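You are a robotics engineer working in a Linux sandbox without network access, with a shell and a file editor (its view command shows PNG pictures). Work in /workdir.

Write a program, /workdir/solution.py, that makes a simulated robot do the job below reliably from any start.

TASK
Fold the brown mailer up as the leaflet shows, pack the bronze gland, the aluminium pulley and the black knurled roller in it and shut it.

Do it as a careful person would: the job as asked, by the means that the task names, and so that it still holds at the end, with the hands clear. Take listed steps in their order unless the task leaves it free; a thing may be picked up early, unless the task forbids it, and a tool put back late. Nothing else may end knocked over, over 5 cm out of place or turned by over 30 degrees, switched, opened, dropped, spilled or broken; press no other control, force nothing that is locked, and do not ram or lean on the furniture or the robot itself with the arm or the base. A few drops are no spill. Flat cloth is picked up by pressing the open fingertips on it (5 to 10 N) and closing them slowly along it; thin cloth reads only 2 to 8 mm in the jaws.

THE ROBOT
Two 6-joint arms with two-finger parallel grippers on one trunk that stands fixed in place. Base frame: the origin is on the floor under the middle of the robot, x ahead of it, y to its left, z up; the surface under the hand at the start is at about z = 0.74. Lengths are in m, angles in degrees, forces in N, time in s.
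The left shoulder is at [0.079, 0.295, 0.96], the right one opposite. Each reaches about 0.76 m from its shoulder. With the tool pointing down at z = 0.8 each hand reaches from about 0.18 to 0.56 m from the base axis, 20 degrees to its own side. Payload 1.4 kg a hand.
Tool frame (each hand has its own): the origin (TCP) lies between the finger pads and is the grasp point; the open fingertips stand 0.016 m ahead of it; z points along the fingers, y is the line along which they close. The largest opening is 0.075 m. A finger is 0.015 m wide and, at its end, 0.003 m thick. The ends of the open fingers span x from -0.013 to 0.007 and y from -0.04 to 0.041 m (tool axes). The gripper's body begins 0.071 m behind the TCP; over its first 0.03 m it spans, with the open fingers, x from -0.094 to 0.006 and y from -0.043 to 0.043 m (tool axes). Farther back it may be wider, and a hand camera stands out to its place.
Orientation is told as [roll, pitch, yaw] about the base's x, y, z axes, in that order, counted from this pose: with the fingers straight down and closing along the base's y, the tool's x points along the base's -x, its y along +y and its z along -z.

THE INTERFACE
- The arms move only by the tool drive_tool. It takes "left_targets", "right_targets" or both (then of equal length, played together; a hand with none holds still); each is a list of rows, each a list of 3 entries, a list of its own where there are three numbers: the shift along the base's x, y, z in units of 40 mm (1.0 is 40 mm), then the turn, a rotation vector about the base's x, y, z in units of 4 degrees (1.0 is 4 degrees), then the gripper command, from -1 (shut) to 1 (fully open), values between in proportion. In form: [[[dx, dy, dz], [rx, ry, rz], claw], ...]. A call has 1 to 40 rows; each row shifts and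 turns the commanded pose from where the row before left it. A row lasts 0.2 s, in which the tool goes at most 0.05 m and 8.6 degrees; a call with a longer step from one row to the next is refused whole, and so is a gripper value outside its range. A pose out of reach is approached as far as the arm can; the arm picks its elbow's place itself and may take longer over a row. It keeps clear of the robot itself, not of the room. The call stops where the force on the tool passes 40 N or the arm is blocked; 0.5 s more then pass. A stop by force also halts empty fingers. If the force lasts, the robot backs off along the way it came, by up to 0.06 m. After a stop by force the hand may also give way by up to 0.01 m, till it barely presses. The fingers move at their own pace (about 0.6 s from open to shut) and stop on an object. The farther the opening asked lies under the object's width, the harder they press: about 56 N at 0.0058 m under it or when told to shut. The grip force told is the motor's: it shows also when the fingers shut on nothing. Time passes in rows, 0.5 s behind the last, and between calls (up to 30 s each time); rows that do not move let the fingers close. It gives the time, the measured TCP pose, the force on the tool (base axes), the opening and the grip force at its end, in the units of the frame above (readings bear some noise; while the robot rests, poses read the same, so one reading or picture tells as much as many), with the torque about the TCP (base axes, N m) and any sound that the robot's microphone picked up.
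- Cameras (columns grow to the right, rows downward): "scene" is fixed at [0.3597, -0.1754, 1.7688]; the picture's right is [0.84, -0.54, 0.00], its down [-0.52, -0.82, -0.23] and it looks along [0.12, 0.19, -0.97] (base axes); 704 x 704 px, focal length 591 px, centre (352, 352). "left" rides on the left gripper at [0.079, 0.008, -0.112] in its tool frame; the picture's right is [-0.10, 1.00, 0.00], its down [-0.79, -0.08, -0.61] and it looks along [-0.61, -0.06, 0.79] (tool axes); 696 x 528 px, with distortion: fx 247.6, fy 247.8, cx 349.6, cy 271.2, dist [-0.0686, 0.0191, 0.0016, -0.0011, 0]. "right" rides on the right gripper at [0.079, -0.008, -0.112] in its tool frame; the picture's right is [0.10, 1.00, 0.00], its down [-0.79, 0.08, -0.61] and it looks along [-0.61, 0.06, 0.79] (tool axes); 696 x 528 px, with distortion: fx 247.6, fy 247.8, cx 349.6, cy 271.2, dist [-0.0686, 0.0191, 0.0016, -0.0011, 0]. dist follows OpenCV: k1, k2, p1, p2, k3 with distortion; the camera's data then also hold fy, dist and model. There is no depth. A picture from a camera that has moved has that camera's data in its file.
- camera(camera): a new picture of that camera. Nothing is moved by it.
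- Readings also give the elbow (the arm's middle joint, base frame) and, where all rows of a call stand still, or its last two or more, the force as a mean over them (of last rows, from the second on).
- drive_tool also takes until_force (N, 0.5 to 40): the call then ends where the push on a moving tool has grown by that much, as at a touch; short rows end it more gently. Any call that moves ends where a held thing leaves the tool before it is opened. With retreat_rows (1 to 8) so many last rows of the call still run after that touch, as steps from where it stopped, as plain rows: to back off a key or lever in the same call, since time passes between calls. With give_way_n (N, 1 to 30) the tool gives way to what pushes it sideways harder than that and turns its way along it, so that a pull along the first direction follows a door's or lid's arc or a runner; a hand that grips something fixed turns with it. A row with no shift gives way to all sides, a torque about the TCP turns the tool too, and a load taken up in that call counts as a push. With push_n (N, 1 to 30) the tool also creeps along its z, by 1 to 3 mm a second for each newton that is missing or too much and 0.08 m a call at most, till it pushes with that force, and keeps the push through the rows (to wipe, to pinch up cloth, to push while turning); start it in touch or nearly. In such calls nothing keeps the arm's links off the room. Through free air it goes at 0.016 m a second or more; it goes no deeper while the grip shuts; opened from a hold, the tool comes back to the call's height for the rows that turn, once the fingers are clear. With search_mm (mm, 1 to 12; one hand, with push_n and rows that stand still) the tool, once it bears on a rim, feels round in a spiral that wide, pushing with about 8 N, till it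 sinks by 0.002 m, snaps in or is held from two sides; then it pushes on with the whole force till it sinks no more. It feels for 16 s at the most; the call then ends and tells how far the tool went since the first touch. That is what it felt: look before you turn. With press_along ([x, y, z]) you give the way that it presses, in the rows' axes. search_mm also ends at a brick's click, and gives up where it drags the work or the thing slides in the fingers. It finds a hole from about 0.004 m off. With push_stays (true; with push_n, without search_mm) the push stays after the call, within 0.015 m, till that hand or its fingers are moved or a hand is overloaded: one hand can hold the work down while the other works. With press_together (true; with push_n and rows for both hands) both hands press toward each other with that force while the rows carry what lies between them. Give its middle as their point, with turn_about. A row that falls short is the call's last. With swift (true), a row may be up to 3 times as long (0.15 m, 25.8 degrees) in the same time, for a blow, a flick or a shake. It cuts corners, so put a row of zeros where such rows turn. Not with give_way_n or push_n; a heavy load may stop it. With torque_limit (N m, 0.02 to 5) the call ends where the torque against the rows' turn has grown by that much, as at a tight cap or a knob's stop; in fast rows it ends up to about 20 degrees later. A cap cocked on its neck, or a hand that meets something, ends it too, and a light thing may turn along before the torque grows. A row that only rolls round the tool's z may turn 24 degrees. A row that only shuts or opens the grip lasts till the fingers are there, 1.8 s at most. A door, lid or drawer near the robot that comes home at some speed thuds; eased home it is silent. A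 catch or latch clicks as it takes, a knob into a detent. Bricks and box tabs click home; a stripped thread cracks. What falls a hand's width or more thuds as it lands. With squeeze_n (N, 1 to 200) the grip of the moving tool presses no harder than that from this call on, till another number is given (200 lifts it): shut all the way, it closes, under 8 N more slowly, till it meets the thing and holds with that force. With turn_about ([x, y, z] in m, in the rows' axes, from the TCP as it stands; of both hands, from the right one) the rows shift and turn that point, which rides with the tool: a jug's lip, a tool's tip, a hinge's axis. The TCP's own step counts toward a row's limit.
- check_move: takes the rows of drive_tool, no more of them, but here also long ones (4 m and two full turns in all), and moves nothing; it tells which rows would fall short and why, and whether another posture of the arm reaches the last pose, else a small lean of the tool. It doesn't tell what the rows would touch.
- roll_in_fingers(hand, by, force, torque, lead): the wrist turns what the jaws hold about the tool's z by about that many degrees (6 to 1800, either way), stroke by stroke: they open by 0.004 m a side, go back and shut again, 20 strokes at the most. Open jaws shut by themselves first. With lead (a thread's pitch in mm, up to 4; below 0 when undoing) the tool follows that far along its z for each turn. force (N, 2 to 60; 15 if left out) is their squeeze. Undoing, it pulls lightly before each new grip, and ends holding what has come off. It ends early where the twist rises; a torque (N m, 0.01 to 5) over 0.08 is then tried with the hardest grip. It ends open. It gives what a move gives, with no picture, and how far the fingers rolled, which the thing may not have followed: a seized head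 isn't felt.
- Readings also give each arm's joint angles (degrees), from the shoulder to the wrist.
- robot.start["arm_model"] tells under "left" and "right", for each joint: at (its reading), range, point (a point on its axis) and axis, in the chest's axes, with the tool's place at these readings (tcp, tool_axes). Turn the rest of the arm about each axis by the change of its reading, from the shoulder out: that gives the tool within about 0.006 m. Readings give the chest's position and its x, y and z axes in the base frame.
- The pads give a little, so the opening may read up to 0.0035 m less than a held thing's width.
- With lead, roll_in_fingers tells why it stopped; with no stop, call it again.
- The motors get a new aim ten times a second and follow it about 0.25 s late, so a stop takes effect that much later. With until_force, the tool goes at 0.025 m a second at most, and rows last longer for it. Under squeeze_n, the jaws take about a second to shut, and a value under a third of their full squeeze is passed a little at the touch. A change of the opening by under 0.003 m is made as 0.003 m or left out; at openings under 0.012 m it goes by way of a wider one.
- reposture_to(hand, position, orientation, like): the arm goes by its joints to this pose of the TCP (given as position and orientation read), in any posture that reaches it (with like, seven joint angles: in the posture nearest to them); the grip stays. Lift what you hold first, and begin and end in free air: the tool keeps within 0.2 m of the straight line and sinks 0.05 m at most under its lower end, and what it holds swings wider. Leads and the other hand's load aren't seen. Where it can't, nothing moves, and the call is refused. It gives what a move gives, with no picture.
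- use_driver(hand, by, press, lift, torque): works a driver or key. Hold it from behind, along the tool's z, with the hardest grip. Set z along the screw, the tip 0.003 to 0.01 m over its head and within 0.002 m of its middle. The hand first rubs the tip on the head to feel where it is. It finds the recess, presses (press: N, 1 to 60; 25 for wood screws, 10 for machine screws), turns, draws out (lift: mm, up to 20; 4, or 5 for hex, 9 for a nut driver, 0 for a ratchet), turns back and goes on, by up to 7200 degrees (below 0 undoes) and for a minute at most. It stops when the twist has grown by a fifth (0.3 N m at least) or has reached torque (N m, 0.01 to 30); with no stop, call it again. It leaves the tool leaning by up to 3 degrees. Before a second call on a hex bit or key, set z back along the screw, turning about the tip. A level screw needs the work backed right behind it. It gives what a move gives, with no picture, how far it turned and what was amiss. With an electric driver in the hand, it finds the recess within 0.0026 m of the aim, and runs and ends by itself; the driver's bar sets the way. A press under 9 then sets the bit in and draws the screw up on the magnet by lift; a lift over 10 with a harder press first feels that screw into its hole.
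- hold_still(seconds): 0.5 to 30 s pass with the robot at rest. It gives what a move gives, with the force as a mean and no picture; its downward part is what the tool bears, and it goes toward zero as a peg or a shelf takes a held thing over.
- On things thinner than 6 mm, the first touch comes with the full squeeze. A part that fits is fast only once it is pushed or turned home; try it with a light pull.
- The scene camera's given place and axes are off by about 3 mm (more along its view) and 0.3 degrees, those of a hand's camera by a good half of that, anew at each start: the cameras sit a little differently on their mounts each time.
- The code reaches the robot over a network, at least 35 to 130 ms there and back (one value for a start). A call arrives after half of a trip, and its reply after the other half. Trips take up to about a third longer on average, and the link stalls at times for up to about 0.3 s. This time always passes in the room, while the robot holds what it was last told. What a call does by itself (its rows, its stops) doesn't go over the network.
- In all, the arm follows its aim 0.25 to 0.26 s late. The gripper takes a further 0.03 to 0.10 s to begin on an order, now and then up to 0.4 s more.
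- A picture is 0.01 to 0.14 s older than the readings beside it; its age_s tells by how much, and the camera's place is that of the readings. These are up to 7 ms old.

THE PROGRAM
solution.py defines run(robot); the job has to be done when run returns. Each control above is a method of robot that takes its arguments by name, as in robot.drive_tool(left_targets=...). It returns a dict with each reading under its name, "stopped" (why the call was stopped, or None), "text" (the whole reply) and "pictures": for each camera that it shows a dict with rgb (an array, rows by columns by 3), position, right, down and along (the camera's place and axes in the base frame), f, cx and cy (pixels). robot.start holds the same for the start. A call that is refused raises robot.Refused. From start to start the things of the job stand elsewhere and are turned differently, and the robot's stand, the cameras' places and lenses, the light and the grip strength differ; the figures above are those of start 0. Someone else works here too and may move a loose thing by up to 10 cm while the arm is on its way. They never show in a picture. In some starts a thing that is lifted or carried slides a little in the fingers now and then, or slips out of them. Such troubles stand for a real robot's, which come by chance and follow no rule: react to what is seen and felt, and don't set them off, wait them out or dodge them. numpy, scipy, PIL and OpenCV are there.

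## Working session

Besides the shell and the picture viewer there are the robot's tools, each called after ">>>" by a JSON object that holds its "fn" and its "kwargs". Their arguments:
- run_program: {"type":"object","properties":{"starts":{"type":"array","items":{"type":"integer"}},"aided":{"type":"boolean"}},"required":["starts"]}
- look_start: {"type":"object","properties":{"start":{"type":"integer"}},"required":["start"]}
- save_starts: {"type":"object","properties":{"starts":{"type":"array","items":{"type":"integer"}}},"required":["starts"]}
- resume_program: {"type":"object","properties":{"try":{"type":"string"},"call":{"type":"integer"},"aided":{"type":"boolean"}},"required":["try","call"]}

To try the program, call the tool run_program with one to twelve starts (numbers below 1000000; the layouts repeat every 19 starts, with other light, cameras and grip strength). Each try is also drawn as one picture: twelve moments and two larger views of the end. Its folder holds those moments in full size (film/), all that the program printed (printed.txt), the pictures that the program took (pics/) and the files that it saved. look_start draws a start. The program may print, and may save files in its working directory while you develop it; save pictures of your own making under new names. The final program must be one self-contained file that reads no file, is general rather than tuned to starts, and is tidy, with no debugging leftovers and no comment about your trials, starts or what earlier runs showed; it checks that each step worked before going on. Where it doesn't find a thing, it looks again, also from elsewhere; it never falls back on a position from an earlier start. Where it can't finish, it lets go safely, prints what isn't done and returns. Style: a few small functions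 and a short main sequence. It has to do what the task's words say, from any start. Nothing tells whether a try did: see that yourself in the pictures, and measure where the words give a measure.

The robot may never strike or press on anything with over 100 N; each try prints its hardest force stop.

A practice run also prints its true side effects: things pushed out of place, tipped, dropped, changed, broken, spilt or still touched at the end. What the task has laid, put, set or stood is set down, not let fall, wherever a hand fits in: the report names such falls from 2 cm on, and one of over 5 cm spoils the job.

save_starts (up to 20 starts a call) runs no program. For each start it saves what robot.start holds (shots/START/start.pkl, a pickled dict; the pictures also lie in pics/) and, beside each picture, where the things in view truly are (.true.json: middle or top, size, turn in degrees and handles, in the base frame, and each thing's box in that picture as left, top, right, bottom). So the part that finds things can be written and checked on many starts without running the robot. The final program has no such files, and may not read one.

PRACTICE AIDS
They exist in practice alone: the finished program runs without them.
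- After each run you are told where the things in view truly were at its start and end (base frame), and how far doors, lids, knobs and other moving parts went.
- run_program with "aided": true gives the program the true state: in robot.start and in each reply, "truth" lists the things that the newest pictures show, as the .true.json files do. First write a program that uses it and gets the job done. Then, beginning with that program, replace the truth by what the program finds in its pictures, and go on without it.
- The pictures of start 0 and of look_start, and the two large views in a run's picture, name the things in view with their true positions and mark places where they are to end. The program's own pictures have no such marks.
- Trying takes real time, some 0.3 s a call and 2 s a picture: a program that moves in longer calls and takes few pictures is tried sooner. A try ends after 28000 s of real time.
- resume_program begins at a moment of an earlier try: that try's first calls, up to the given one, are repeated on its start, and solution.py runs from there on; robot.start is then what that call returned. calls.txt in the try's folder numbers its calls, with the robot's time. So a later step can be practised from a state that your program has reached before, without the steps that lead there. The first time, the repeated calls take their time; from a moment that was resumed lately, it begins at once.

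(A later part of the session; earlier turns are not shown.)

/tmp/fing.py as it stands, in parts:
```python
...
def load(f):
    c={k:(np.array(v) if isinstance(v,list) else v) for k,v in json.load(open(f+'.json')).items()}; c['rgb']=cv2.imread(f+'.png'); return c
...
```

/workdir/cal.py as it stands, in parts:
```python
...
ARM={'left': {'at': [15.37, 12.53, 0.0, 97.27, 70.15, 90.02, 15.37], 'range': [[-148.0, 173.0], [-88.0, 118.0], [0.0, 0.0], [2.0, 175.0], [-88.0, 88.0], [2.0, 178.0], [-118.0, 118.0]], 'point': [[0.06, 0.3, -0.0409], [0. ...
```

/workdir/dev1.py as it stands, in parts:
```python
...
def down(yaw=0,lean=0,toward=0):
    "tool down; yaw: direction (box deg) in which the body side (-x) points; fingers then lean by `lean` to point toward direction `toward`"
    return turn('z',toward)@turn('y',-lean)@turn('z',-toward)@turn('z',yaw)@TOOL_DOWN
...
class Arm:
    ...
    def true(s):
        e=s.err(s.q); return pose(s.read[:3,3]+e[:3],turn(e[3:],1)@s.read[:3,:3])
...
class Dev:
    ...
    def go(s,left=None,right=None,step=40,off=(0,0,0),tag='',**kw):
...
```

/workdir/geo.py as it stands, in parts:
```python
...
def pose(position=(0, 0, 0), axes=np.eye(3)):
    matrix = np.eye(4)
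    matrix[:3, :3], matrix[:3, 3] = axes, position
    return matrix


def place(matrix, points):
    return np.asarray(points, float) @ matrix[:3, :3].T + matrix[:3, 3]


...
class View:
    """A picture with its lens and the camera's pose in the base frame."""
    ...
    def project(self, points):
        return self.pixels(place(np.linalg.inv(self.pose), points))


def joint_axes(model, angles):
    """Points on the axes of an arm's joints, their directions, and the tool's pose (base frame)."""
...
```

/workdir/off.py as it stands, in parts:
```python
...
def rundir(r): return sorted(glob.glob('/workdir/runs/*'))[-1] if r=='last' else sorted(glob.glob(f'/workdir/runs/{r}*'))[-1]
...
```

```bash
cd /workdir; cat dev1.py; cat e.py; cat mk.sh; cat off.py; cat mont.py; cat /tmp/t3.py; cut -c1-300 cal.py
```

```text
np.set_printoptions(precision=1,suppress=True,linewidth=200)
JOINTS=[0,1,3,4,5,6]
def down(yaw=0,lean=0,toward=0):
    "tool down; yaw: direction (box deg) in which the body side (-x) points; fingers then lean by `lean` to point toward direction `toward`"
    return turn('z',toward)@turn('y',-lean)@turn('z',-toward)@turn('z',yaw)@TOOL_DOWN
def rotvec(R): return Rotation.from_matrix(R).as_rotvec(degrees=True)
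class Arm:
    def __init__(s,h,r,cal):
        s.h=h; s.model=r['arm_model'][h] if 'arm_model' in r else ARM[h]; s.cal=np.array(cal); s.update(r); s.cmd=s.read.copy(); s.grip=np.clip(r[h+'_opening']/0.0375-1,-1,1); s.grip=-1 if s.grip<-0.8 else s.grip
    def update(s,r):
        s.read=reading(r,s.h)@pose((0,0,TIP)); s.q=np.array(r[s.h+'_joint angles']); s.force=np.array(r[s.h+'_ft_force']); s.opening=1000*r[s.h+'_opening']
    def jac(s,q):
        P,A,T=joint_axes(s.model,q); T=T@pose((0,0,TIP))
        return np.r_[np.cross(np.radians(A),T[:3,3]-P).T,A.T][:,JOINTS],T
    def ik(s,T,q):
        q=q.copy()
        for i in range(12):
            J,F=s.jac(q); e=np.r_[T[:3,3]-F[:3,3],rotvec(T[:3,:3]@F[:3,:3].T)]
            if np.abs(e).max()<0.2: break
            dq=np.linalg.solve(J.T@J+1e-3*np.eye(6),J.T@e); q[JOINTS]+=dq*min(1,25/np.abs(dq).max())
        return q
    def err(s,q): return s.jac(q)[0]@s.cal[:6]+np.r_[s.cal[6:9],0,0,0]
    def true(s):
        e=s.err(s.q); return pose(s.read[:3,3]+e[:3],turn(e[3:],1)@s.read[:3,:3])
    def command(s,T,q,F=None):
        q=s.ik(T,q); e=s.err(q); return pose(T[:3,3]-e[:3],turn(e[3:],-1)@T[:3,:3]),q
SHORT={'front wall':'F','back wall':'B','lid':'Lid','tuck flap':'Fl'}
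class Dev:
    def __init__(s,robot,start,M=None):
        s.robot=robot; s.r=robot.start; s.T={}; s.take(s.r)
        s.arm={h:Arm(h,s.r,CAL[start,h]) for h in('left','right')}
        if 'brown mailer' not in s.T: s.look(quiet=True)
        s.frame()
    def take(s,r):
        t=r.get('truth') or []
        if isinstance(t,dict): t=t['things']
        for x in t: s.T[x['name']]=x
        return t
    def frame(s):
        m=s.T['brown mailer']; s.M=pose([*(1000*np.array(m['centre'][:2])),740],turn('z',m['yaw']))
    def look(s,*cams,quiet=False):
        seen={}
        for c in cams or ['scene']:
            s.pic=s.robot.camera(camera=c)
            for x in s.take(s.pic): seen[x['name']]=x
        m=s.T['brown mailer']; A={}
        for n,x in sorted(seen.items()):
            if 'now' in x and abs(x['now'])>0.9: w=n[13:]; A[SHORT.get(w,''.join(k[0] for k in w.split()))]=round(x['now'])
        if not quiet: print('  LOOK',place(np.linalg.inv(s.M),1000*np.array(m['centre']))[:2].round(),m['yaw'],'tilt',m['tilt'],' '.join(f'{k}={v}' for k,v in A.items()))
    def seen(s,h):
        "tip by the hand camera, flat blank only"
        p=s.robot.camera(camera=h); s.take(p); a=s.arm[h]; tool=reading(s.r,h)
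        x,n,m,e=fit_camera(View(p['pictures'][h]),s.M,tool,a.opening); R=tool[:3,:3]
        x=x-np.r_[R@a.cal[9:12]+np.cross(np.radians(R@a.cal[12:]),R@[-79,0,128]),R@a.cal[12:]]; x-=a.err(a.q)
        print('  SEEN extra',x[:3]@s.M[:3,:3],x[3:]@s.M[:3,:3],n,m)
    def tip(s,h,off=(0,0,0)): return place(np.linalg.inv(s.M)@s.arm[h].true(),off)
    def go(s,left=None,right=None,step=40,off=(0,0,0),tag='',**kw):
        P={h:v for h,v in(('left',left),('right',right)) if v}
        rows={h:[] for h in P}; Q={h:s.arm[h].q for h in P}
        for i in range(max(map(len,P.values()))):
            D={};n=1
            for h,v in P.items():
                a=s.arm[h]; w=v[min(i,len(v)-1)]; C,Q[h]=a.command(s.M@pose(w[0],w[1])@pose(-np.array(off if h==list(P)[0] else (0,0,0),float)),Q[h])
                if len(w)>2: a.grip=w[2]
                dp=place(C,(0,0,-TIP))-place(a.cmd,(0,0,-TIP)); dr=rotvec(C[:3,:3]@a.cmd[:3,:3].T)
                n=max(n,int(np.ceil(np.linalg.norm(dp)/step-1e-6)),int(np.ceil(np.linalg.norm(dr)/8))); D[h]=dp,dr; a.cmd=C
            for h,(dp,dr) in D.items(): rows[h]+=[[list(dp/n/40),list(dr/n/4),float(s.arm[h].grip)]]*n
        N=len(rows[h])
        for i in range(0,N,40):
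            s.r=s.robot.drive_tool(**{h+'_targets':v[i:i+40] for h,v in rows.items()},**kw)
            for a in s.arm.values(): a.update(s.r)
            if s.r['stopped']:
                print('  STOP',s.r['stopped'])
                for h in P: s.arm[h].cmd=s.arm[h].read.copy()
                break
        ex=[l for l in s.r['text'].split('\n') if not l.startswith(('left_','right_','chest','time','left joints','right joints','truth'))]
        if tag!='-' or ex: print(tag,*[f"{h[0]} {s.tip(h,off)} F{s.arm[h].force@s.M[:3,:3]} o{s.arm[h].opening:.0f}" for h in P],*[e[:200] for e in ex])
        return s.r
def arc(hx,y,r,a0,a1,sg,Rf,z0=0):
    return [([sg*(hx+r*np.cos(np.radians(a))),y,z0+r*np.sin(np.radians(a))],Rf(a)) for a in np.arange(a0,a1+0.1,10)]
def run(robot):
    d=Dev(robot,16)
    Rr=down(180)
    d.go(right=[([60,0,120],Rr,-1),([60,0,4],Rr)],step=20,tag='-')
    d.go(right=[([60,0,4],Rr)]*10,push_n=20,push_stays=True); d.seen('right')
    y,hx,L=80,95,50; Rf=lambda a:down(90,8,0); R=Rf(0)
    d.go(left=[([-hx-L-10,y,120],R,-1),([-hx-L-10,y,10],R)]); d.seen('left')
    d.go(left=[([-hx-L-10,y,-4],R)],step=4); d.seen('left')
    for x in (0,10,20,30): d.go(left=[([-hx-L+x,y,-3],R)],step=4)
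    d.seen('left')
    for x,z in [(30,4),(30,10),(32,18),(35,26),(42,30),(50,30),(60,30)]:
        d.go(left=[([-hx-L+x,y,z],R)],step=4); d.look('left')
    d.go(left=[([-hx-40,y,60],R),([-hx-60,y,120],R)],step=10); d.look('left')
#!/bin/bash
cd /workdir; cat "$@" | grep -v '^from geo import' > /workdir/solution.py; python3 -m py_compile solution.py
import json,glob,os,pickle,cv2,numpy as np
np.set_printoptions(precision=1,suppress=True,linewidth=200)
def loadpic(f):
    f=f[:-4] if f.endswith('.png') else f
    c={k:(np.array(v) if isinstance(v,list) else v) for k,v in json.load(open(f+'.json')).items()}; c['rgb']=cv2.imread(f+'.png')[...,::-1].copy(); return c
def rundir(r): return sorted(glob.glob('/workdir/runs/*'))[-1] if r=='last' else sorted(glob.glob(f'/workdir/runs/{r}*'))[-1]
def truth(s):
    T={}
    for c in ['scene','left','right']:
        for t in json.load(open(f'/workdir/shots/{s}/pics/000_{c}.true.json'))['things']: T[t['name']]=t
    return T
def truepose(T):
    from geo import PANELS,pose,turn
    A=[[0,0]];B=[T['brown mailer']['centre'][:2]]
    C={'front ear':(118.8,-85.7),'back ear':(118.8,85.7),'outer wall':(131.4,0),'wall top':(167.8,0),'inner wall':(203.5,0),'lid wing':(111.2,172.5)}
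    for n,t in T.items():
        w=n.split()[2:]
        if w and w[0] in('left','right'): x,y=C[' '.join(w[1:])]; A.append([x if w[0]=='right' else -x,y]); B.append(t['centre'][:2])
    A=np.array(A,float);B=1000*np.array(B); a=A-A.mean(0); b=B-B.mean(0)
    yaw=np.degrees(np.arctan2((a[:,0]*b[:,1]-a[:,1]*b[:,0]).sum(),(a*b).sum())); R=turn('z',yaw)
    return pose([*(B.mean(0)-R[:2,:2]@A.mean(0)),740],R)
import sys,glob,os
from PIL import Image,ImageDraw
run=sys.argv[1]
if run=='last': run=sorted(glob.glob('/workdir/runs/*'))[-1]
elif not os.path.isdir(run): run=sorted(glob.glob(f'/workdir/runs/{run}*'))[-1]
pat=sys.argv[2] if len(sys.argv)>2 else ''
sl=eval('slice('+sys.argv[3]+')') if len(sys.argv)>3 else slice(None)
cols=int(sys.argv[4]) if len(sys.argv)>4 else 3
w=int(sys.argv[5]) if len(sys.argv)>5 else 520
F=[f for f in sorted(glob.glob(run+'/pics/*.png'),key=lambda f:(int(os.path.basename(f).split('_')[0]),f)) if any(p in os.path.basename(f) for p in pat.split(',')) and '/000_' not in f][sl]
ims=[Image.open(f) for f in F]; ims=[i.resize((w,int(i.height*w/i.width)),Image.LANCZOS) for i in ims]
h=max(i.height for i in ims)
W=Image.new('RGB',(cols*w,h*((len(F)+cols-1)//cols)))
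for k,(f,i) in enumerate(zip(F,ims)):
    ImageDraw.Draw(i).text((3,3),os.path.basename(f),fill=(255,255,0)); W.paste(i,((k%cols)*w,(k//cols)*h))
W.save('/workdir/v/a.png'); print(run,len(F))
import sys; sys.path.insert(0,'/workdir')
from fit0 import *; from off import *
ALL=pickle.load(open('/tmp/all.pkl','rb')); out={}
for key,rows in ALL.items():
    As=[];bs=[]
    for x,n,m,P,A,tool,q in rows:
        c=place(tool,(0,0,TIP)); R=tool[:3,:3]; cam=place(tool,(79,0,-112))
        cols=[np.r_[np.cross(np.radians(A[j]),c-P[j]),A[j]] for j in(0,1,3,4,5,6)]+[np.eye(6)[i] for i in range(3)]
        cols+=[np.r_[R[:,i],0,0,0] for i in range(3)]+[np.r_[np.cross(np.radians(R[:,i]),c-cam),R[:,i]] for i in range(3)]
        As.append(np.array(cols).T); bs.append(x)
    A=np.vstack(As); b=np.hstack(bs); w=np.tile([1/.5]*3+[1/.2]*3,len(bs))
    pri=np.diag(1/np.array([2]*6+[10]*3+[1.2]*3+[.2]*3)**2)
    p=np.linalg.solve(A.T@(A*w[:,None]**2)+pri,A.T@(b*w*w)); out[key]=np.round(p,2).tolist()
open('/workdir/cal.py','w').write('CAL='+repr(out)+'\n'); print(out)
CAL={(16, 'left'): [0.84, -0.6, 1.8, -0.66, 3.43, 1.06, 6.22, -4.0, 3.1, -0.86, -0.4, 0.09, 0.03, -0.05, 0.01], (16, 'right'): [0.02, -0.63, 1.28, -1.37, -0.12, 1.59, 0.38, -2.88, 2.06, 0.97, -1.33, -3.09, 0.08, 0.28, 0.1], (10, 'left'): [-0.48, -0.1, 0.9, -1.15, -1.08, -3.91, 0.45, -2.22, 2.86, -2.
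ARM={'left': {'at': [15.37, 12.53, 0.0, 97.27, 70.15, 90.02, 15.37], 'range': [[-148.0, 173.0], [-88.0, 118.0], [0.0, 0.0], [2.0, 175.0], [-88.0, 88.0], [2.0, 178.0], [-118.0, 118.0]], 'point': [[0.06, 0.3, -0.0409], [0.0793, 0.2947, 0.0], [0.0793, 0.2947, 0.0], [0.1345, 0.2795, 0.2577], [0.3764, 0.
```

View /workdir/start0/pics/000_scene.png

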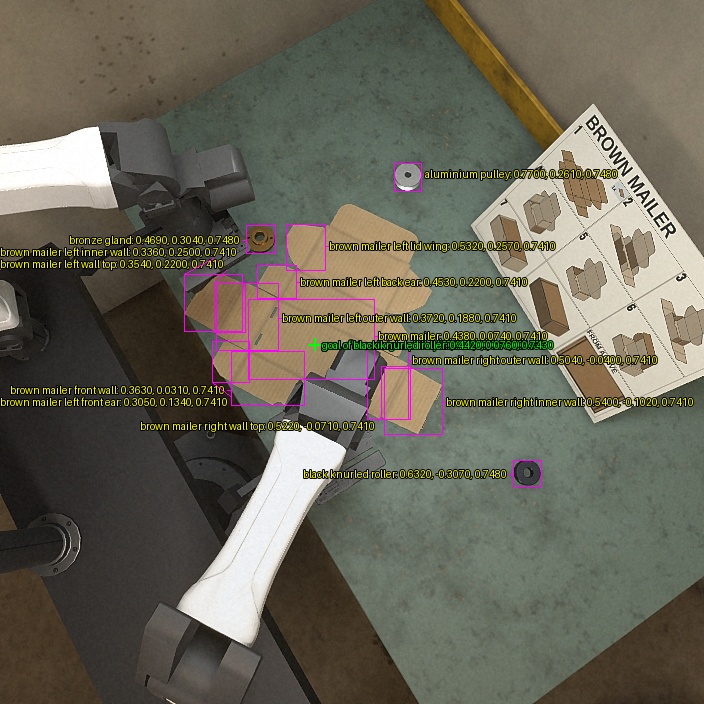

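```bash
cd /workdir; ls runs; ls runs/009*; ls runs/009*/film runs/009*/pics; cat runs/009*/printed.txt; cat shots/16/pics/000_scene.true.json | python3 -m json.tool | head -120
```

```text
002_start16
003_start16
004_start16
005_start16
006_start16
007_start16
008_start10
008_start11
008_start16
009_start16
calls.txt
film
film.png
pics
printed.txt
solution.py
runs/009_start16/film:
00_0s.png
01_0s.png
02_7s.png
03_7s.png
04_13s.png
05_13s.png
06_19s.png
07_19s.png
08_24s.png
09_24s.png
10_27s.png
11_27s.png

runs/009_start16/pics:
000_left.json
000_left.png
000_right.json
000_right.png
000_scene.json
000_scene.png
004_right.json
004_right.png
006_left.json
006_left.png
008_left.json
008_left.png
014_left.json
014_left.png
016_left.json
016_left.png
018_left.json
018_left.png
021_left.json
021_left.png
023_left.json
023_left.png
025_left.json
025_left.png
027_left.json
027_left.png
030_left.json
030_left.png
032_left.json
032_left.png
 r [58.2  0.6  3.3] F[ 1.  -1.3 16.1] o0
  SEEN extra [0.1 0.3 0.2] [-0.1 -0.1  0. ] 187 207
 l [-154.    82.3   12.5] F[ 0.   0.7 -0.5] o0
  SEEN extra [-0.2 -0.4  0.2] [-0.   0.   0.2] 175 182
 l [-154.5   81.8   -0.1] F[0.2 0.8 2. ] o0
  SEEN extra [-0.1 -0.2  0.3] [0.  0.  0.2] 154 159
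 l [-152.2   81.2    0.2] F[-2.6  1.6  2.9] o0
 l [-144.3   81.6    0.3] F[-1.5  1.   1.6] o0
 l [-143.4   81.5    0. ] F[-4.7 -0.8  2.8] o0
 l [-142.9   81.6   -0.1] F[-6.7 -0.7  3.2] o0
  SEEN extra [-4.4  0.   0.1] [0.  0.4 0.4] 134 139
 l [-143.    81.3    0.6] F[-5.7  0.3 -0.6] o0
  LOOK [0. 0.] -97.0 tilt 0 
 l [-142.7   81.3    3. ] F[-4.7  0.3 -0.3] o0
  LOOK [0. 0.] -97.0 tilt 0 lbe=2
 l [-141.3   81.3   11.5] F[-6.   0.2 -0.1] o0
  LOOK [0. 0.] -97.0 tilt 0 lbe=12
 l [-138.5   81.7   20.5] F[-6.3  0.5  0.9] o0
  LOOK [0. 0.] -97.0 tilt 0 lbe=24
 l [-133.6   81.9   28.8] F[-6.5  0.3  2.8] o0
  LOOK [0. 0.] -97.0 tilt 0 lbe=35
 l [-132.1   81.8   30.1] F[-7.6  1.   4. ] o0
  LOOK [0. 0.] -97.0 tilt 0 lbe=37
 l [-128.4   81.9   33.6] F[-9.2  0.7  6.2] o0
  LOOK [0. 0.] -97.0 tilt 0 lbe=42
 l [-156.    77.6  114.8] F[-0.8 -0.9 -1.1] o0
  LOOK [0. 0.] -97.0 tilt 0 lbe=25
{
    "time_s": 0.0,
    "things": [
        {
            "name": "brown mailer",
            "centre": [
                0.313,
                0.054,
                0.741
            ],
            "size": [
                0.196,
                0.108,
                0.003
            ],
            "yaw": -97.0,
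            "tilt": 0,
            "foot_top_z": [
                0.74,
                0.743
            ],
            "box": [
                244,
                404,
                405,
                540
            ]
        },
        {
            "name": "bronze gland",
            "centre": [
                0.54,
                0.201,
                0.748
            ],
            "size": [
                0.054,
                0.054,
                0.017
            ],
            "yaw": 119.0,
            "tilt": 0,
            "foot_top_z": [
                0.74,
                0.757
            ],
            "box": [
                278,
                278,
                313,
                313
            ]
        },
        {
            "name": "brown mailer inside",
            "top": [
                0.317,
                0.054,
                0.743
            ],
            "size": [
                0.152,
                0.081
            ],
            "yaw": -97.0
        },
        {
            "name": "aluminium pulley",
            "centre": [
                0.314,
                0.379,
                0.748
            ],
            "size": [
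                0.05,
                0.05,
                0.017
            ],
            "yaw": 23.0,
            "tilt": 0,
            "foot_top_z": [
                0.74,
                0.757
            ],
            "box": [
                96,
                364,
                134,
                401
            ]
        },
        {
            "name": "black knurled roller",
            "centre": [
                0.449,
                -0.222,
                0.748
            ],
            "size": [
                0.042,
                0.042,
                0.017
            ],
            "yaw": 167.0,
            "tilt": 0,
            "foot_top_z": [
                0.74,
                0.757
            ],
            "box": [
                534,
                438,
                566,
                470
            ]
        },
        {
            "name": "brown mailer left wall top",
            "centre": [
                0.334,
```

View /workdir/runs/009_start16/film.png

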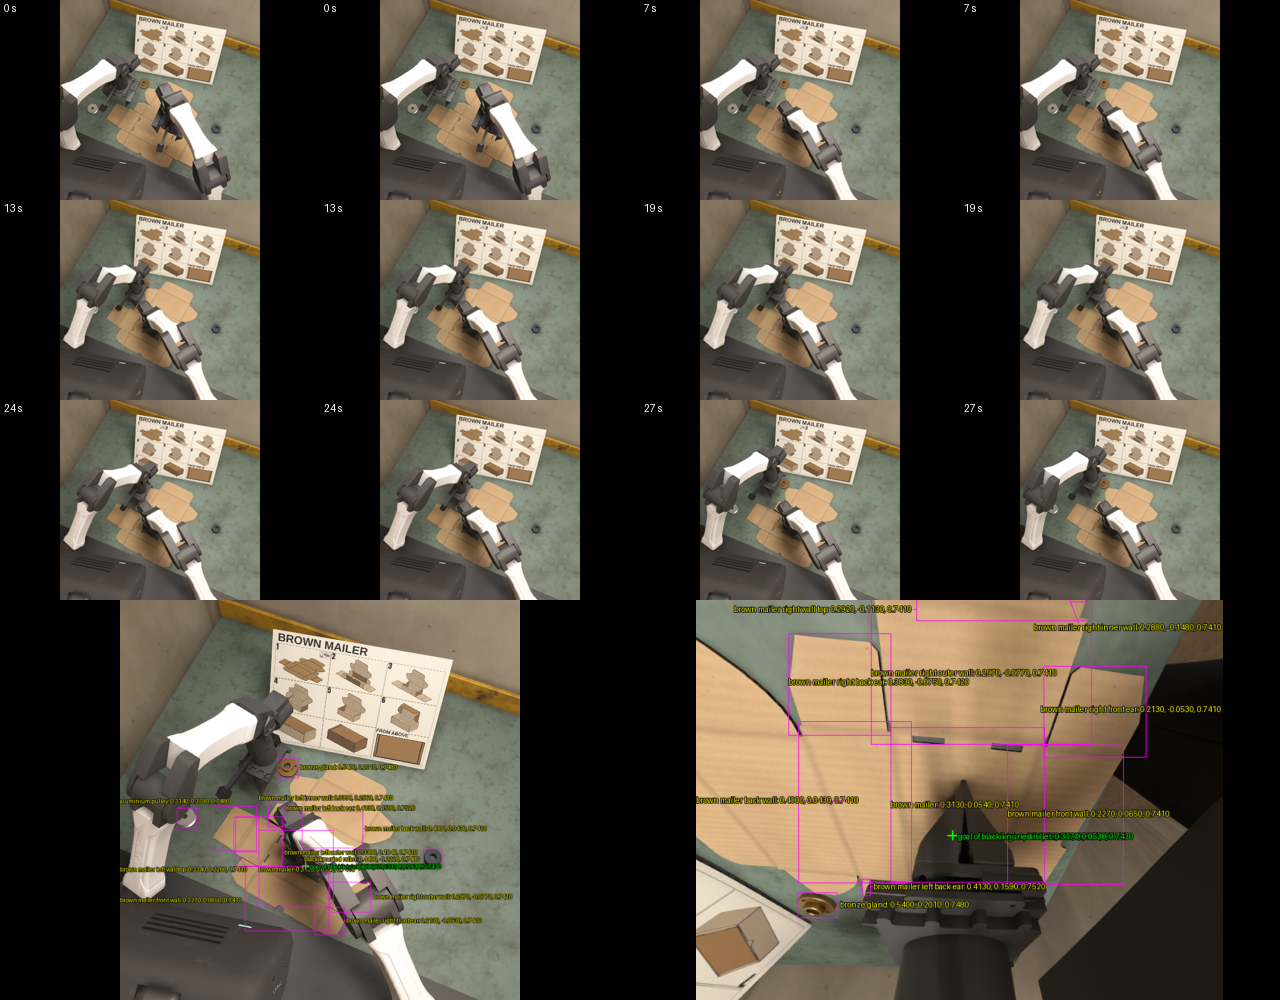

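```bash
cd /workdir; python3 mont.py 009 left "3,None" 3 560
```

```text
/workdir/runs/009_start16 8
```

View /workdir/v/a.png

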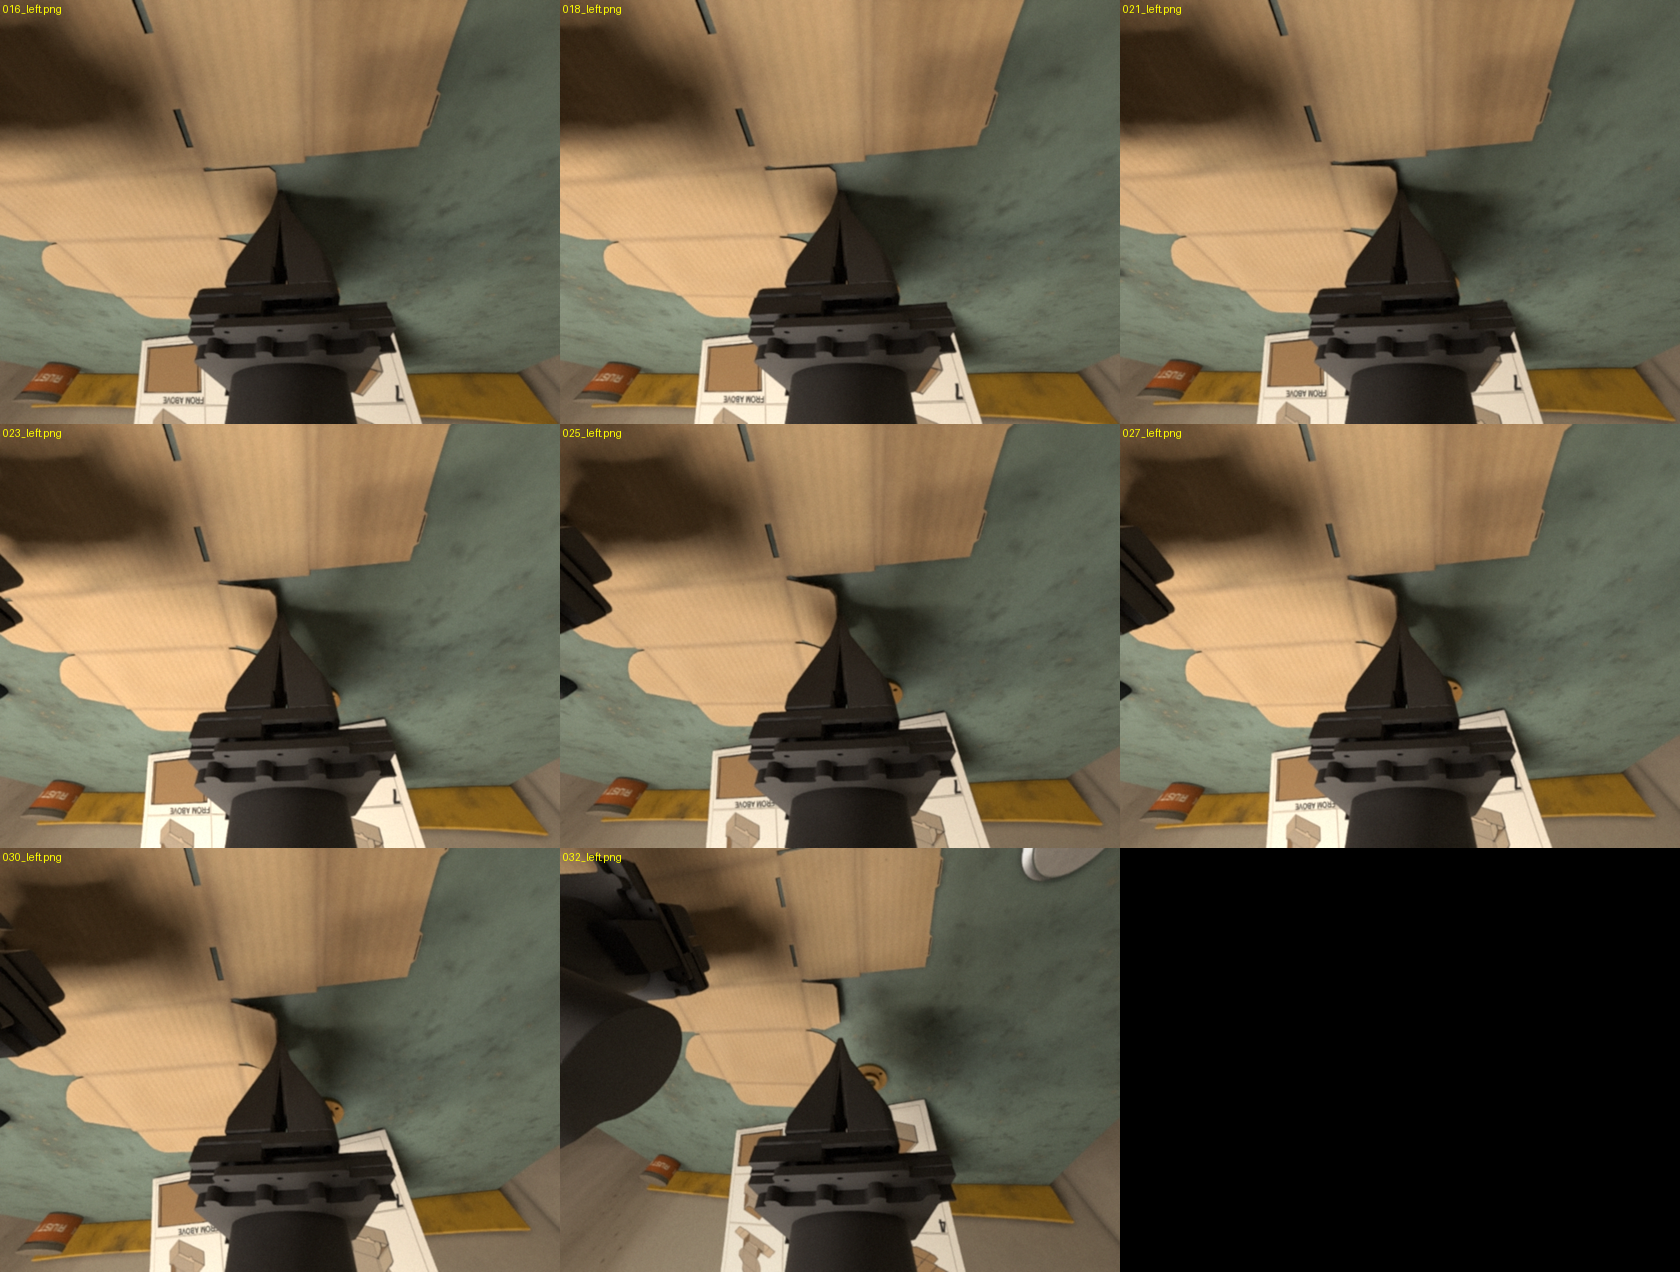

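```bash
cd /workdir; for r in 002 003 004 005; do echo $r $(ls runs/${r}*/pics/*.png | xargs -n1 basename | tr '\n' ' '); done; cat runs/007*/printed.txt | head -40; python3 mont.py 003 "left,right" "None" 3 560
```

```text
002 000_left.png 000_right.png 000_scene.png 006_right.png 008_right.png 010_right.png 013_right.png 015_right.png 016_left.png 017_scene.png
003 000_left.png 000_right.png 000_scene.png 017_scene.png 018_left.png 020_scene.png 021_left.png 023_scene.png 024_left.png 026_scene.png 027_left.png 029_scene.png 030_left.png 032_scene.png 033_left.png 035_scene.png 036_left.png 038_scene.png 039_left.png
004 000_left.png 000_right.png 000_scene.png 008_scene.png 009_left.png 011_left.png 013_left.png 015_left.png 018_left.png 020_left.png 022_left.png 025_scene.png 026_left.png
005 000_left.png 000_right.png 000_scene.png 013_left.png 015_left.png 018_left.png 020_left.png 022_left.png 024_left.png 027_left.png 029_left.png 031_left.png 033_scene.png 034_left.png
 t=4 l [-160.4    0.2  194.7] F[-0.1 -0.3 -0.2] o75 r [59.7  0.2  5.6] F[ 0.  -0.3  1.1] o0
 t=7 l [-160.4    0.2  194.7] F[-0.4  0.2 -0.3] o75 r [59.6  0.7  2.2] F[ 1.7 -2.5 18.1] o0
lbe y-tilt
 t=9 l [-160.7   81.1   12.8] F[ 0.8 -2.3  0.9] o0 r [59.5  0.5  1.9] F[ 1.7 -2.1 20.6] o0
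 t=12 l [-142.8   85.2    2.9] F[-3.8  0.8  4.6] o0 r [59.8  1.   1.9] F[ 1.3 -2.5 20.5] o0
 t=14 l [-122.1   80.4   21.1] F[-0.4 -1.   0.6] o0 r [59.8  1.   1.9] F[ 1.8 -2.3 20.5] o0
  LOOK [0.313, 0.054, 0.741] -97.0 0 {'bw': 0, 'fw': 0, 'lbe': 1, 'liw': 0, 'llw': 0, 'low': 0, 'lwt': 0, 'rbe': 0, 'rfe': 0, 'row': 0, 'rwt': 0}
 t=17 l [-94.7  80.1  33.7] F[ 1.9 -2.7 -0.2] o0 r [59.8  1.1  1.9] F[ 1.6 -2.3 20.3] o0
  LOOK [0.313, 0.054, 0.741] -97.0 0 {'bw': 0, 'fw': 0, 'lbe': 1, 'liw': 0, 'llw': 0, 'low': 0, 'lwt': 0, 'rbe': 0, 'rfe': 0, 'row': 0, 'rwt': 0}
 t=20 l [-156.9   79.8  116.7] F[-1.2  1.4 -1.5] o0 r [59.8  1.1  1.9] F[ 1.4 -1.6 20.9] o0
  LOOK [0.313, 0.054, 0.741] -97.0 0 {'bw': 0, 'fw': 0, 'lbe': 1, 'liw': 0, 'low': 0, 'lwt': 0, 'rbe': 0, 'rfe': 0, 'riw': 0, 'row': 0, 'rwt': 0}
wing straight
 t=24 l [-159.8  184.    13.6] F[-0.4 -1.4  0.5] o0 r [59.9  1.1  1.9] F[ 1.  -2.1 19. ] o0
 t=27 l [-130.4  185.9    4.8] F[-1.3 -2.1  3.5] o0 r [59.8  1.3  1.7] F[ 1.5 -2.7 21.1] o0
 t=30 l [-117.4  181.7   20.5] F[-1.   1.1 -0.1] o0 r [59.8  1.2  1.8] F[ 1.7 -3.2 20.6] o0
  LOOK [0.313, 0.054, 0.741] -97.0 0 {'bw': 0, 'fw': 0, 'lbe': 1, 'llw': 0, 'lid': 0, 'rbe': 0, 'rfe': 0, 'riw': 0, 'row': 0, 'rwt': 0, 'tf': 0}
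 t=32 l [-86.7 183.8  41.4] F[0.7 0.4 0.4] o0 r [59.9  1.2  1.8] F[ 1.4 -2.2 20.8] o0
  LOOK [0.313, 0.054, 0.741] -97.0 0 {'bw': 0, 'fw': 0, 'lbe': 1, 'llw': 0, 'lid': 0, 'rbe': 0, 'rfe': 0, 'riw': 0, 'rlw': 0, 'row': 0, 'rwt': 0, 'tf': 0}
 t=36 l [-146.7  181.2  114.7] F[-0.9 -3.8 -0.9] o0 r [59.9  1.2  1.8] F[ 1.1 -2.  20.9] o0
  LOOK [0.313, 0.054, 0.741] -97.0 0 {'bw': 0, 'fw': 0, 'lbe': 1, 'llw': 0, 'lid': 0, 'rbe': 0, 'rfe': 0, 'riw': 0, 'rlw': 0, 'row': 0, 'rwt': 0}
lfe y-tilt10
 t=40 l [-161.2  -77.6   10. ] F[-0.4  0.2  1.1] o0 r [59.9  1.2  1.8] F[ 1.6 -2.5 19.5] o0
 t=42 l [-159.   -78.4    0.1] F[-6.   0.9 10.4] o0 r [59.8  1.3  1.8] F[ 2.3 -3.2 21.4] o0 left hand out of reach, approached as far as the arm can: row 10 (row 10: the arm would meet the robot's body; short by 0.004 m and 0.0 degrees)
 t=45 l [-135.5  -79.7   18.8] F[ 0.3  0.5 -0.3] o0 r [59.8  1.3  1.8] F[ 1.6 -3.  21.1] o0
  LOOK [0.313, 0.054, 0.741] -97.0 0 {'bw': 0, 'fw': 0, 'lfe': 0, 'liw': 0, 'low': 0, 'lwt': 0, 'rbe': 0, 'rfe': 0, 'riw': 0, 'row': 0, 'rwt': 0}
 t=48 l [-111.7  -80.2   31.7] F[ 0.2  0.6 -0.2] o0 r [59.8  1.3  1.8] F[ 2.  -2.2 20.3] o0
  LOOK [0.313, 0.054, 0.741] -97.0 0 {'bw': 0, 'fw': 0, 'lfe': 0, 'liw': 0, 'low': 0, 'lwt': 0, 'rbe': 0, 'rfe': 0, 'riw': 0, 'row': 0, 'rwt': 0}
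 t=51 l [-172.1  -81.   117.4] F[-0.1 -1.  -0.3] o0 r [59.8  1.3  1.8] F[ 1.1 -1.6 21. ] o0
  LOOK [0.313, 0.054, 0.741] -97.0 0 {'bw': 0, 'fw': 0, 'lfe': 0, 'liw': 0, 'low': 0, 'lwt': 0, 'rbe': 0, 'rfe': 0, 'riw': 0, 'row': 0, 'rwt': 0}
/workdir/runs/003_start16 8
```

View /workdir/v/a.png

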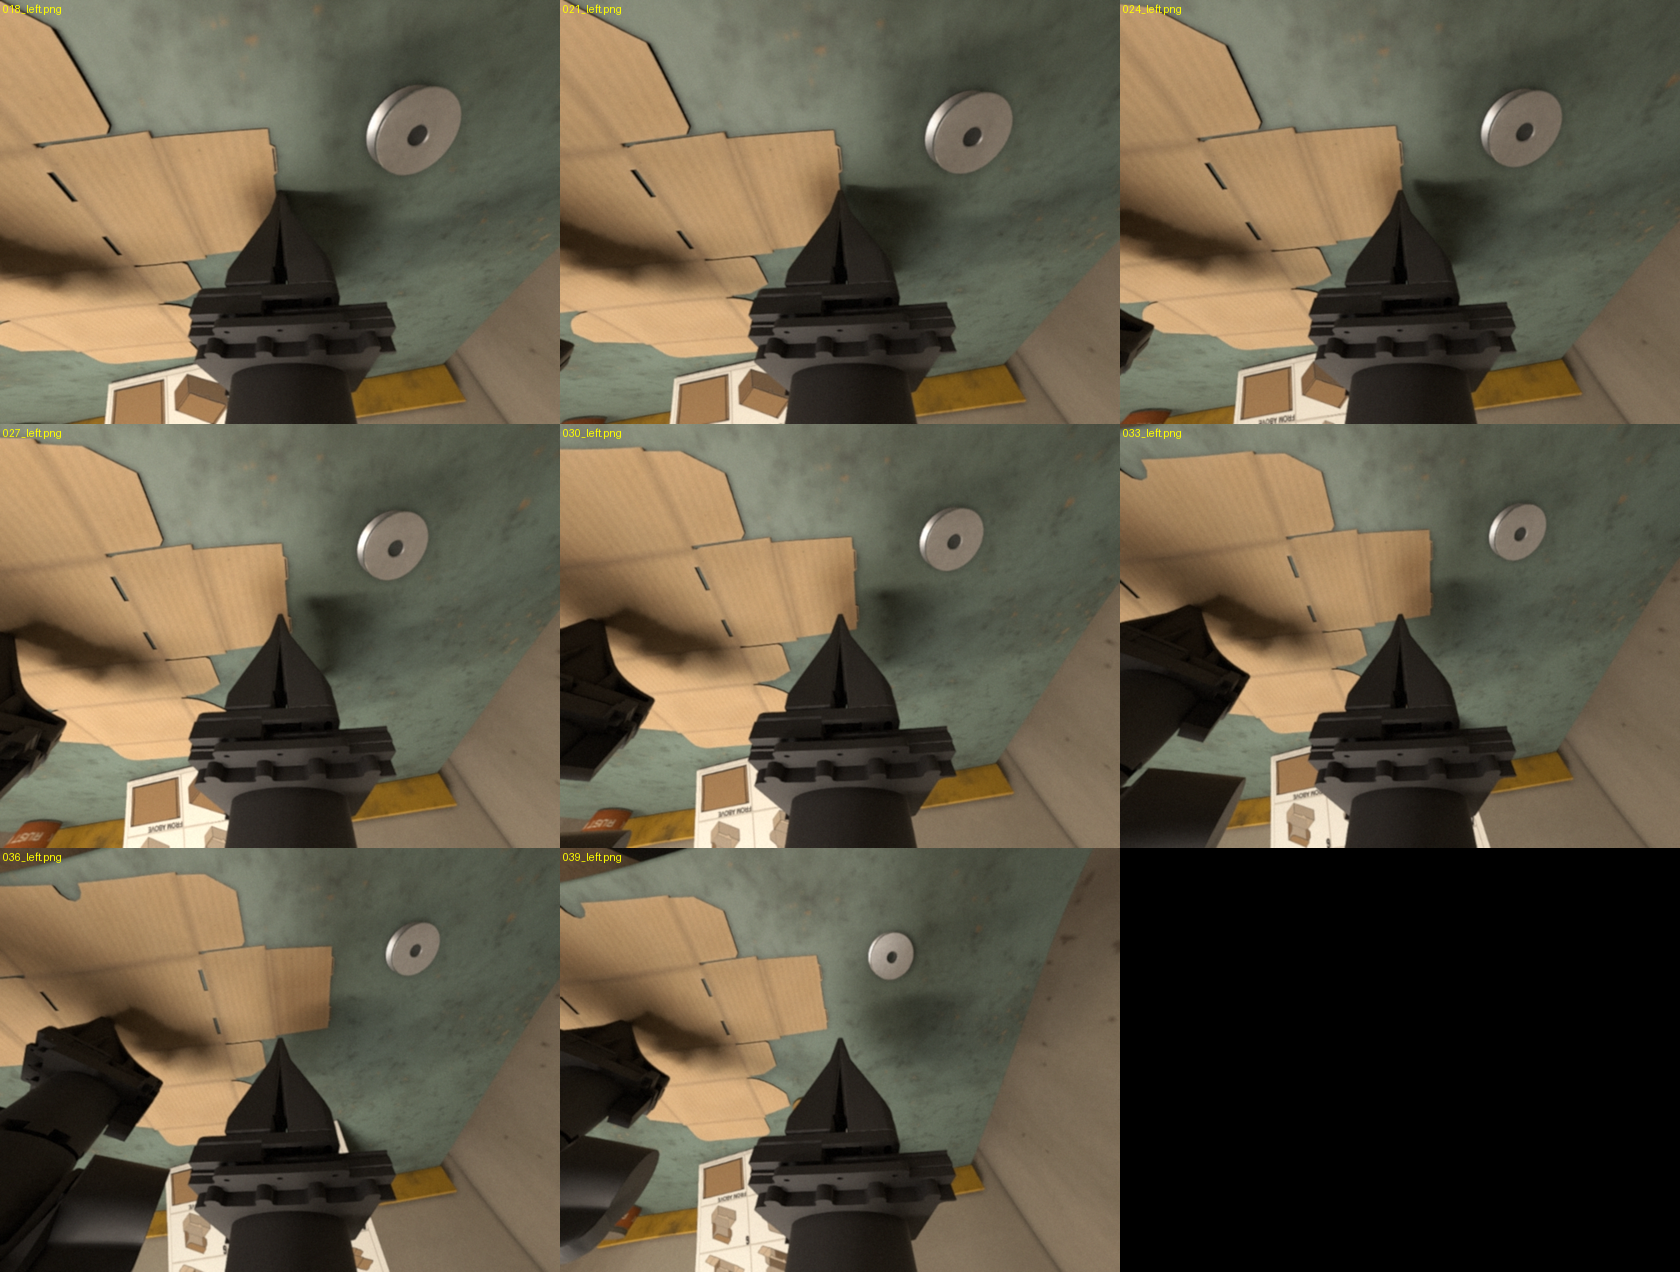

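```bash
cd /workdir; cat > e.py <<'E'
import pickle
def run(robot):
    d=Dev(robot,16); out=[]
    def cam(R_cam_along,at,dist):
        pass
    # right hand horizontal-ish looking at left hand
    Rr=down(0,55,180)
    d.go(right=[([260,40,260],down(45,30,180),-1),([230,40,170],down(0,38,180))],left=[([-90,40,150],down(90),-1)],tag='-')
    for Rr,pr in [(down(180,35,180),[190,40,170])]:
      d.go(right=[([230,40,220],down(90,35,180)),(pr,down(170,50,180))],tag='r')
      for yaw,g in[(90,-1),(180,-1),(180,1),(0,1)]:
        d.go(left=[([-110,40,130],down(yaw),g)]*1,tag='l'); d.go(left=[([-110,40,130],down(yaw),g)]*4,tag='-')
        p=robot.camera(camera='right')
        out.append((p['pictures']['right'],d.arm['left'].true(),d.arm['right'].true(),d.arm['right'].read,d.arm['left'].q,d.arm['left'].opening))
    pickle.dump(out,open('hand.pkl','wb'))
E
./mk.sh geo.py fit0.py cal.py dev1.py e.py; python3 -c "
from cal import *
import numpy as np
for k,v in ARM['left'].items(): print(k,v)"
```

```text
at [15.37, 12.53, 0.0, 97.27, 70.15, 90.02, 15.37]
range [[-148.0, 173.0], [-88.0, 118.0], [0.0, 0.0], [2.0, 175.0], [-88.0, 88.0], [2.0, 178.0], [-118.0, 118.0]]
point [[0.06, 0.3, -0.0409], [0.0793, 0.2947, 0.0], [0.0793, 0.2947, 0.0], [0.1345, 0.2795, 0.2577], [0.3764, 0.213, 0.2312], [0.4145, 0.2026, 0.1572], [0.3765, 0.213, 0.1219]]
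axis [[0.0, 0.0, -1.0], [0.265, 0.9643, 0.0], [0.0, 0.0, 0.0], [0.265, 0.9643, 0.0], [0.265, 0.9643, 0.0], [0.9643, -0.265, 0.0009], [-0.001, -0.0001, 1.0]]
slides [False, False, False, False, False, False, False]
tcp [0.3326, 0.2131, -0.0091]
tool_axes [[-1.0, -0.0001, -0.001], [-0.0001, 1.0, 0.0001], [0.001, 0.0001, -1.0]]
```

>>> {"fn": "run_program", "kwargs": {"starts": [16], "aided": true}}

```text
start 16: the program ran to its end; ended at 25 s after 14 calls; force stops 0; side effects: none; picture: runs/010_start16/film.png
truly, at the start (base frame, m): brown mailer middle [0.313, 0.054, 0.741], turned -97.0 degrees; bronze gland middle [0.54, 0.201, 0.748], turned 119.0 degrees; brown mailer inside top [0.317, 0.054, 0.743], turned -97.0 degrees; aluminium pulley middle [0.314, 0.379, 0.748], turned 23.0 degrees; black knurled roller middle [0.449, -0.222, 0.748], turned 167.0 degrees; brown mailer left wall top middle [0.334, 0.221, 0.741], turned to 0.0 degrees (shut 90.0, open 0.0); brown mailer left outer wall middle [0.329, 0.184, 0.741], turned to -0.0 degrees (shut 90.0, open 0.0); brown mailer left inner wall middle [0.338, 0.256, 0.741], turned to 0.0 degrees (shut 90.0, open 0.0); brown mailer left back ear middle [0.413, 0.161, 0.741], turned to 0.0 degrees (shut 90.0, open 0.0); brown mailer left front ear middle [0.243, 0.183, 0.741], turned to -0.0 degrees (shut 90.0, open 0.0); brown mailer right outer wall middle [0.297, -0.076, 0.741], turned to -0.0 degrees (shut 90.0, open 0.0); brown mailer right front ear middle [0.213, -0.053, 0.741], turned to -0.0 degrees (shut 90.0, open 0.0); brown mailer right wall top middle [0.292, -0.113, 0.741], turned to 0.0 degrees (shut 90.0, open 0.0); brown mailer front wall middle [0.227, 0.065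, 0.741], turned to 0.0 degrees (shut 90.0, open 0.0); brown mailer right inner wall middle [0.288, -0.148, 0.741], turned to 0.0 degrees (shut 90.0, open 0.0); brown mailer right back ear middle [0.383, -0.075, 0.741], turned to 0.0 degrees (shut 90.0, open 0.0)
truly, at the end (base frame, m): brown mailer middle [0.313, 0.054, 0.741], turned -97.0 degrees; bronze gland middle [0.54, 0.201, 0.748], turned 119.0 degrees; brown mailer inside top [0.317, 0.054, 0.743], turned -97.0 degrees; aluminium pulley middle [0.314, 0.379, 0.748], turned 23.0 degrees; black knurled roller middle [0.449, -0.222, 0.748], turned 167.0 degrees; brown mailer left outer wall middle [0.329, 0.184, 0.741], turned to -0.0 degrees (shut 90.0, open 0.0); brown mailer left back ear middle [0.413, 0.161, 0.741], turned to 0.0 degrees (shut 90.0, open 0.0); brown mailer left wall top middle [0.334, 0.221, 0.741], turned to 0.0 degrees (shut 90.0, open 0.0); brown mailer left inner wall middle [0.338, 0.256, 0.741], turned to 0.0 degrees (shut 90.0, open 0.0); brown mailer right inner wall middle [0.288, -0.148, 0.741], turned to 0.0 degrees (shut 90.0, open 0.0); brown mailer right wall top middle [0.292, -0.113, 0.741], turned to 0.0 degrees (shut 90.0, open 0.0); brown mailer back wall middle [0.4, 0.043, 0.741], turned to -0.0 degrees (shut 90.0, open 0.0); brown mailer left front ear middle [0.243, 0.183, 0.741], turned to -0.0 degrees (shut 90.0, open 0.0); brown mailer left lid wing middle [0.498, 0.143, 0.741], turned to 0.0 degrees (shut 90.0, open 0.0); brown mailer right outer wall middle [0.297, -0.076, 0.741], turned to -0.0 degrees (shut 90.0, open 0.0); brown mailer right back ear middle [0.383, -0.075, 0.741], turned to 0.0 degrees (shut 90.0, open 0.0)
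truly, parts that move: brown mailer left wall top turns from 90 (shut) to 0 (open) degrees: 0 at the start, 0 to 0 on the way, 0 at the end; brown mailer left outer wall turns from 90 (shut) to 0 (open) degrees: -0 at the start, -0 to -0 on the way, -0 at the end; brown mailer left inner wall turns from 90 (shut) to 0 (open) degrees: 0 at the start, 0 to 0 on the way, 0 at the end; brown mailer left back ear turns from 90 (shut) to 0 (open) degrees: 0 at the start, 0 to 0 on the way, 0 at the end; brown mailer left front ear turns from 90 (shut) to 0 (open) degrees: -0 at the start, -0 to -0 on the way, -0 at the end; brown mailer right outer wall turns from 90 (shut) to 0 (open) degrees: -0 at the start, -0 to -0 on the way, -0 at the end; brown mailer right front ear turns from 90 (shut) to 0 (open) degrees: -0 at the start, -0 to -0 on the way, -0 at the end; brown mailer right wall top turns from 90 (shut) to 0 (open) degrees: 0 at the start, 0 to 0 on the way, 0 at the end
r r [191.1  41.7 170.8] F[-0.2  2.2  0.8] o0
l l [-107.9   39.9  132.7] F[0.6 0.1 0.5] o0
l l [-109.    40.   128.5] F[0.1 0.7 1.2] o0
l l [-109.3   39.1  128.6] F[-0.9  0.2  0.2] o74
l l [-110.5   39.   129. ] F[-0.9 -0.6  0.1] o74
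```

```bash
cd /workdir; cat > hand.py <<'E'
from geo import *
def box(x0,x1,y0,y1,z0,z1): return np.array([(x,y,z) for x in(x0,x1) for y in(y0,y1) for z in(z0,z1)],float)
def cyl(c,axis,r,h0,h1,n=10):
    axis=np.array(axis,float); u=np.cross(axis,[.3,.5,.8]); u/=np.linalg.norm(u); v=np.cross(axis,u)
    return np.array([np.array(c)+h*axis+r*(np.cos(a)*u+np.sin(a)*v) for h in(h0,h1) for a in np.arange(n)*2*np.pi/n])
FZ=[(16,-6,5,2),(0,-18,6,5),(-20,-42,6,10),(-40,-70,6,20),(-55,-90,6,30),(-71,-92,6,30)]
def hand_parts(opening):
    "convex parts in the TCP frame"
    g=opening/2; P={}
    for s in(-1,1):
        for i,(a,b) in enumerate(zip(FZ,FZ[1:])):
            P[f'finger{s}{i}']=np.array([(x,s*(g+y),z) for z,x0,x1,t in(a,b) for x in(x0,x1) for y in(0,t)],float)
    P['body']=box(-94,6,-45,45,-101,-71); P['motor']=cyl((-44,0,0),(0,0,-1),30,101,200)
    c=np.array([79,0,-112.]); al=np.array([-.61,0,.79]); dn=np.array([-.79,0,-.61])
    P['camera']=np.array([c+a*al+b*dn+[0,y,0] for a in(2,-26) for b in(-23,23) for y in(-30,30)])
    P['bracket']=box(-20,70,-20,20,-150,-125)
    return P
E
cat > /tmp/o.py <<'E'
import sys; sys.path.insert(0,'/workdir')
from hand import *; from off import *; from cal import *
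D=pickle.load(open(rundir('010')+'/hand.pkl','rb')); ims=[]
for pic,TL,TR,RR,q,op in D:
    v=View(pic); v.pose=TR@np.linalg.inv(RR)@v.pose
    im=np.clip(255*(pic['rgb']/255.)**0.5,0,255).astype(np.uint8); im=cv2.resize(im,None,fx=2,fy=2,interpolation=cv2.INTER_CUBIC)
    for n,p in hand_parts(op).items():
        uv=v.project(place(TL@pose((0,0,-16)),p))*2+.5; cv2.polylines(im,[cv2.convexHull(np.round(uv).astype(np.int32))],True,(255,0,0),1)
    P,A,T=joint_axes(ARM['left'],q); P=place(TL@np.linalg.inv(T@pose((0,0,16))),P)
    for p in P[3:]: cv2.circle(im,tuple(np.round(v.project(p)*2).astype(int)),4,(0,255,255),-1)
    ims.append(im[::-1,::-1][380:1056,300:1100])
cv2.imwrite('/workdir/v/a.png',np.vstack([np.hstack(ims[:2]),np.hstack(ims[2:])])[...,::-1])
E
python3 /tmp/o.py
```

```text
(no output)
```

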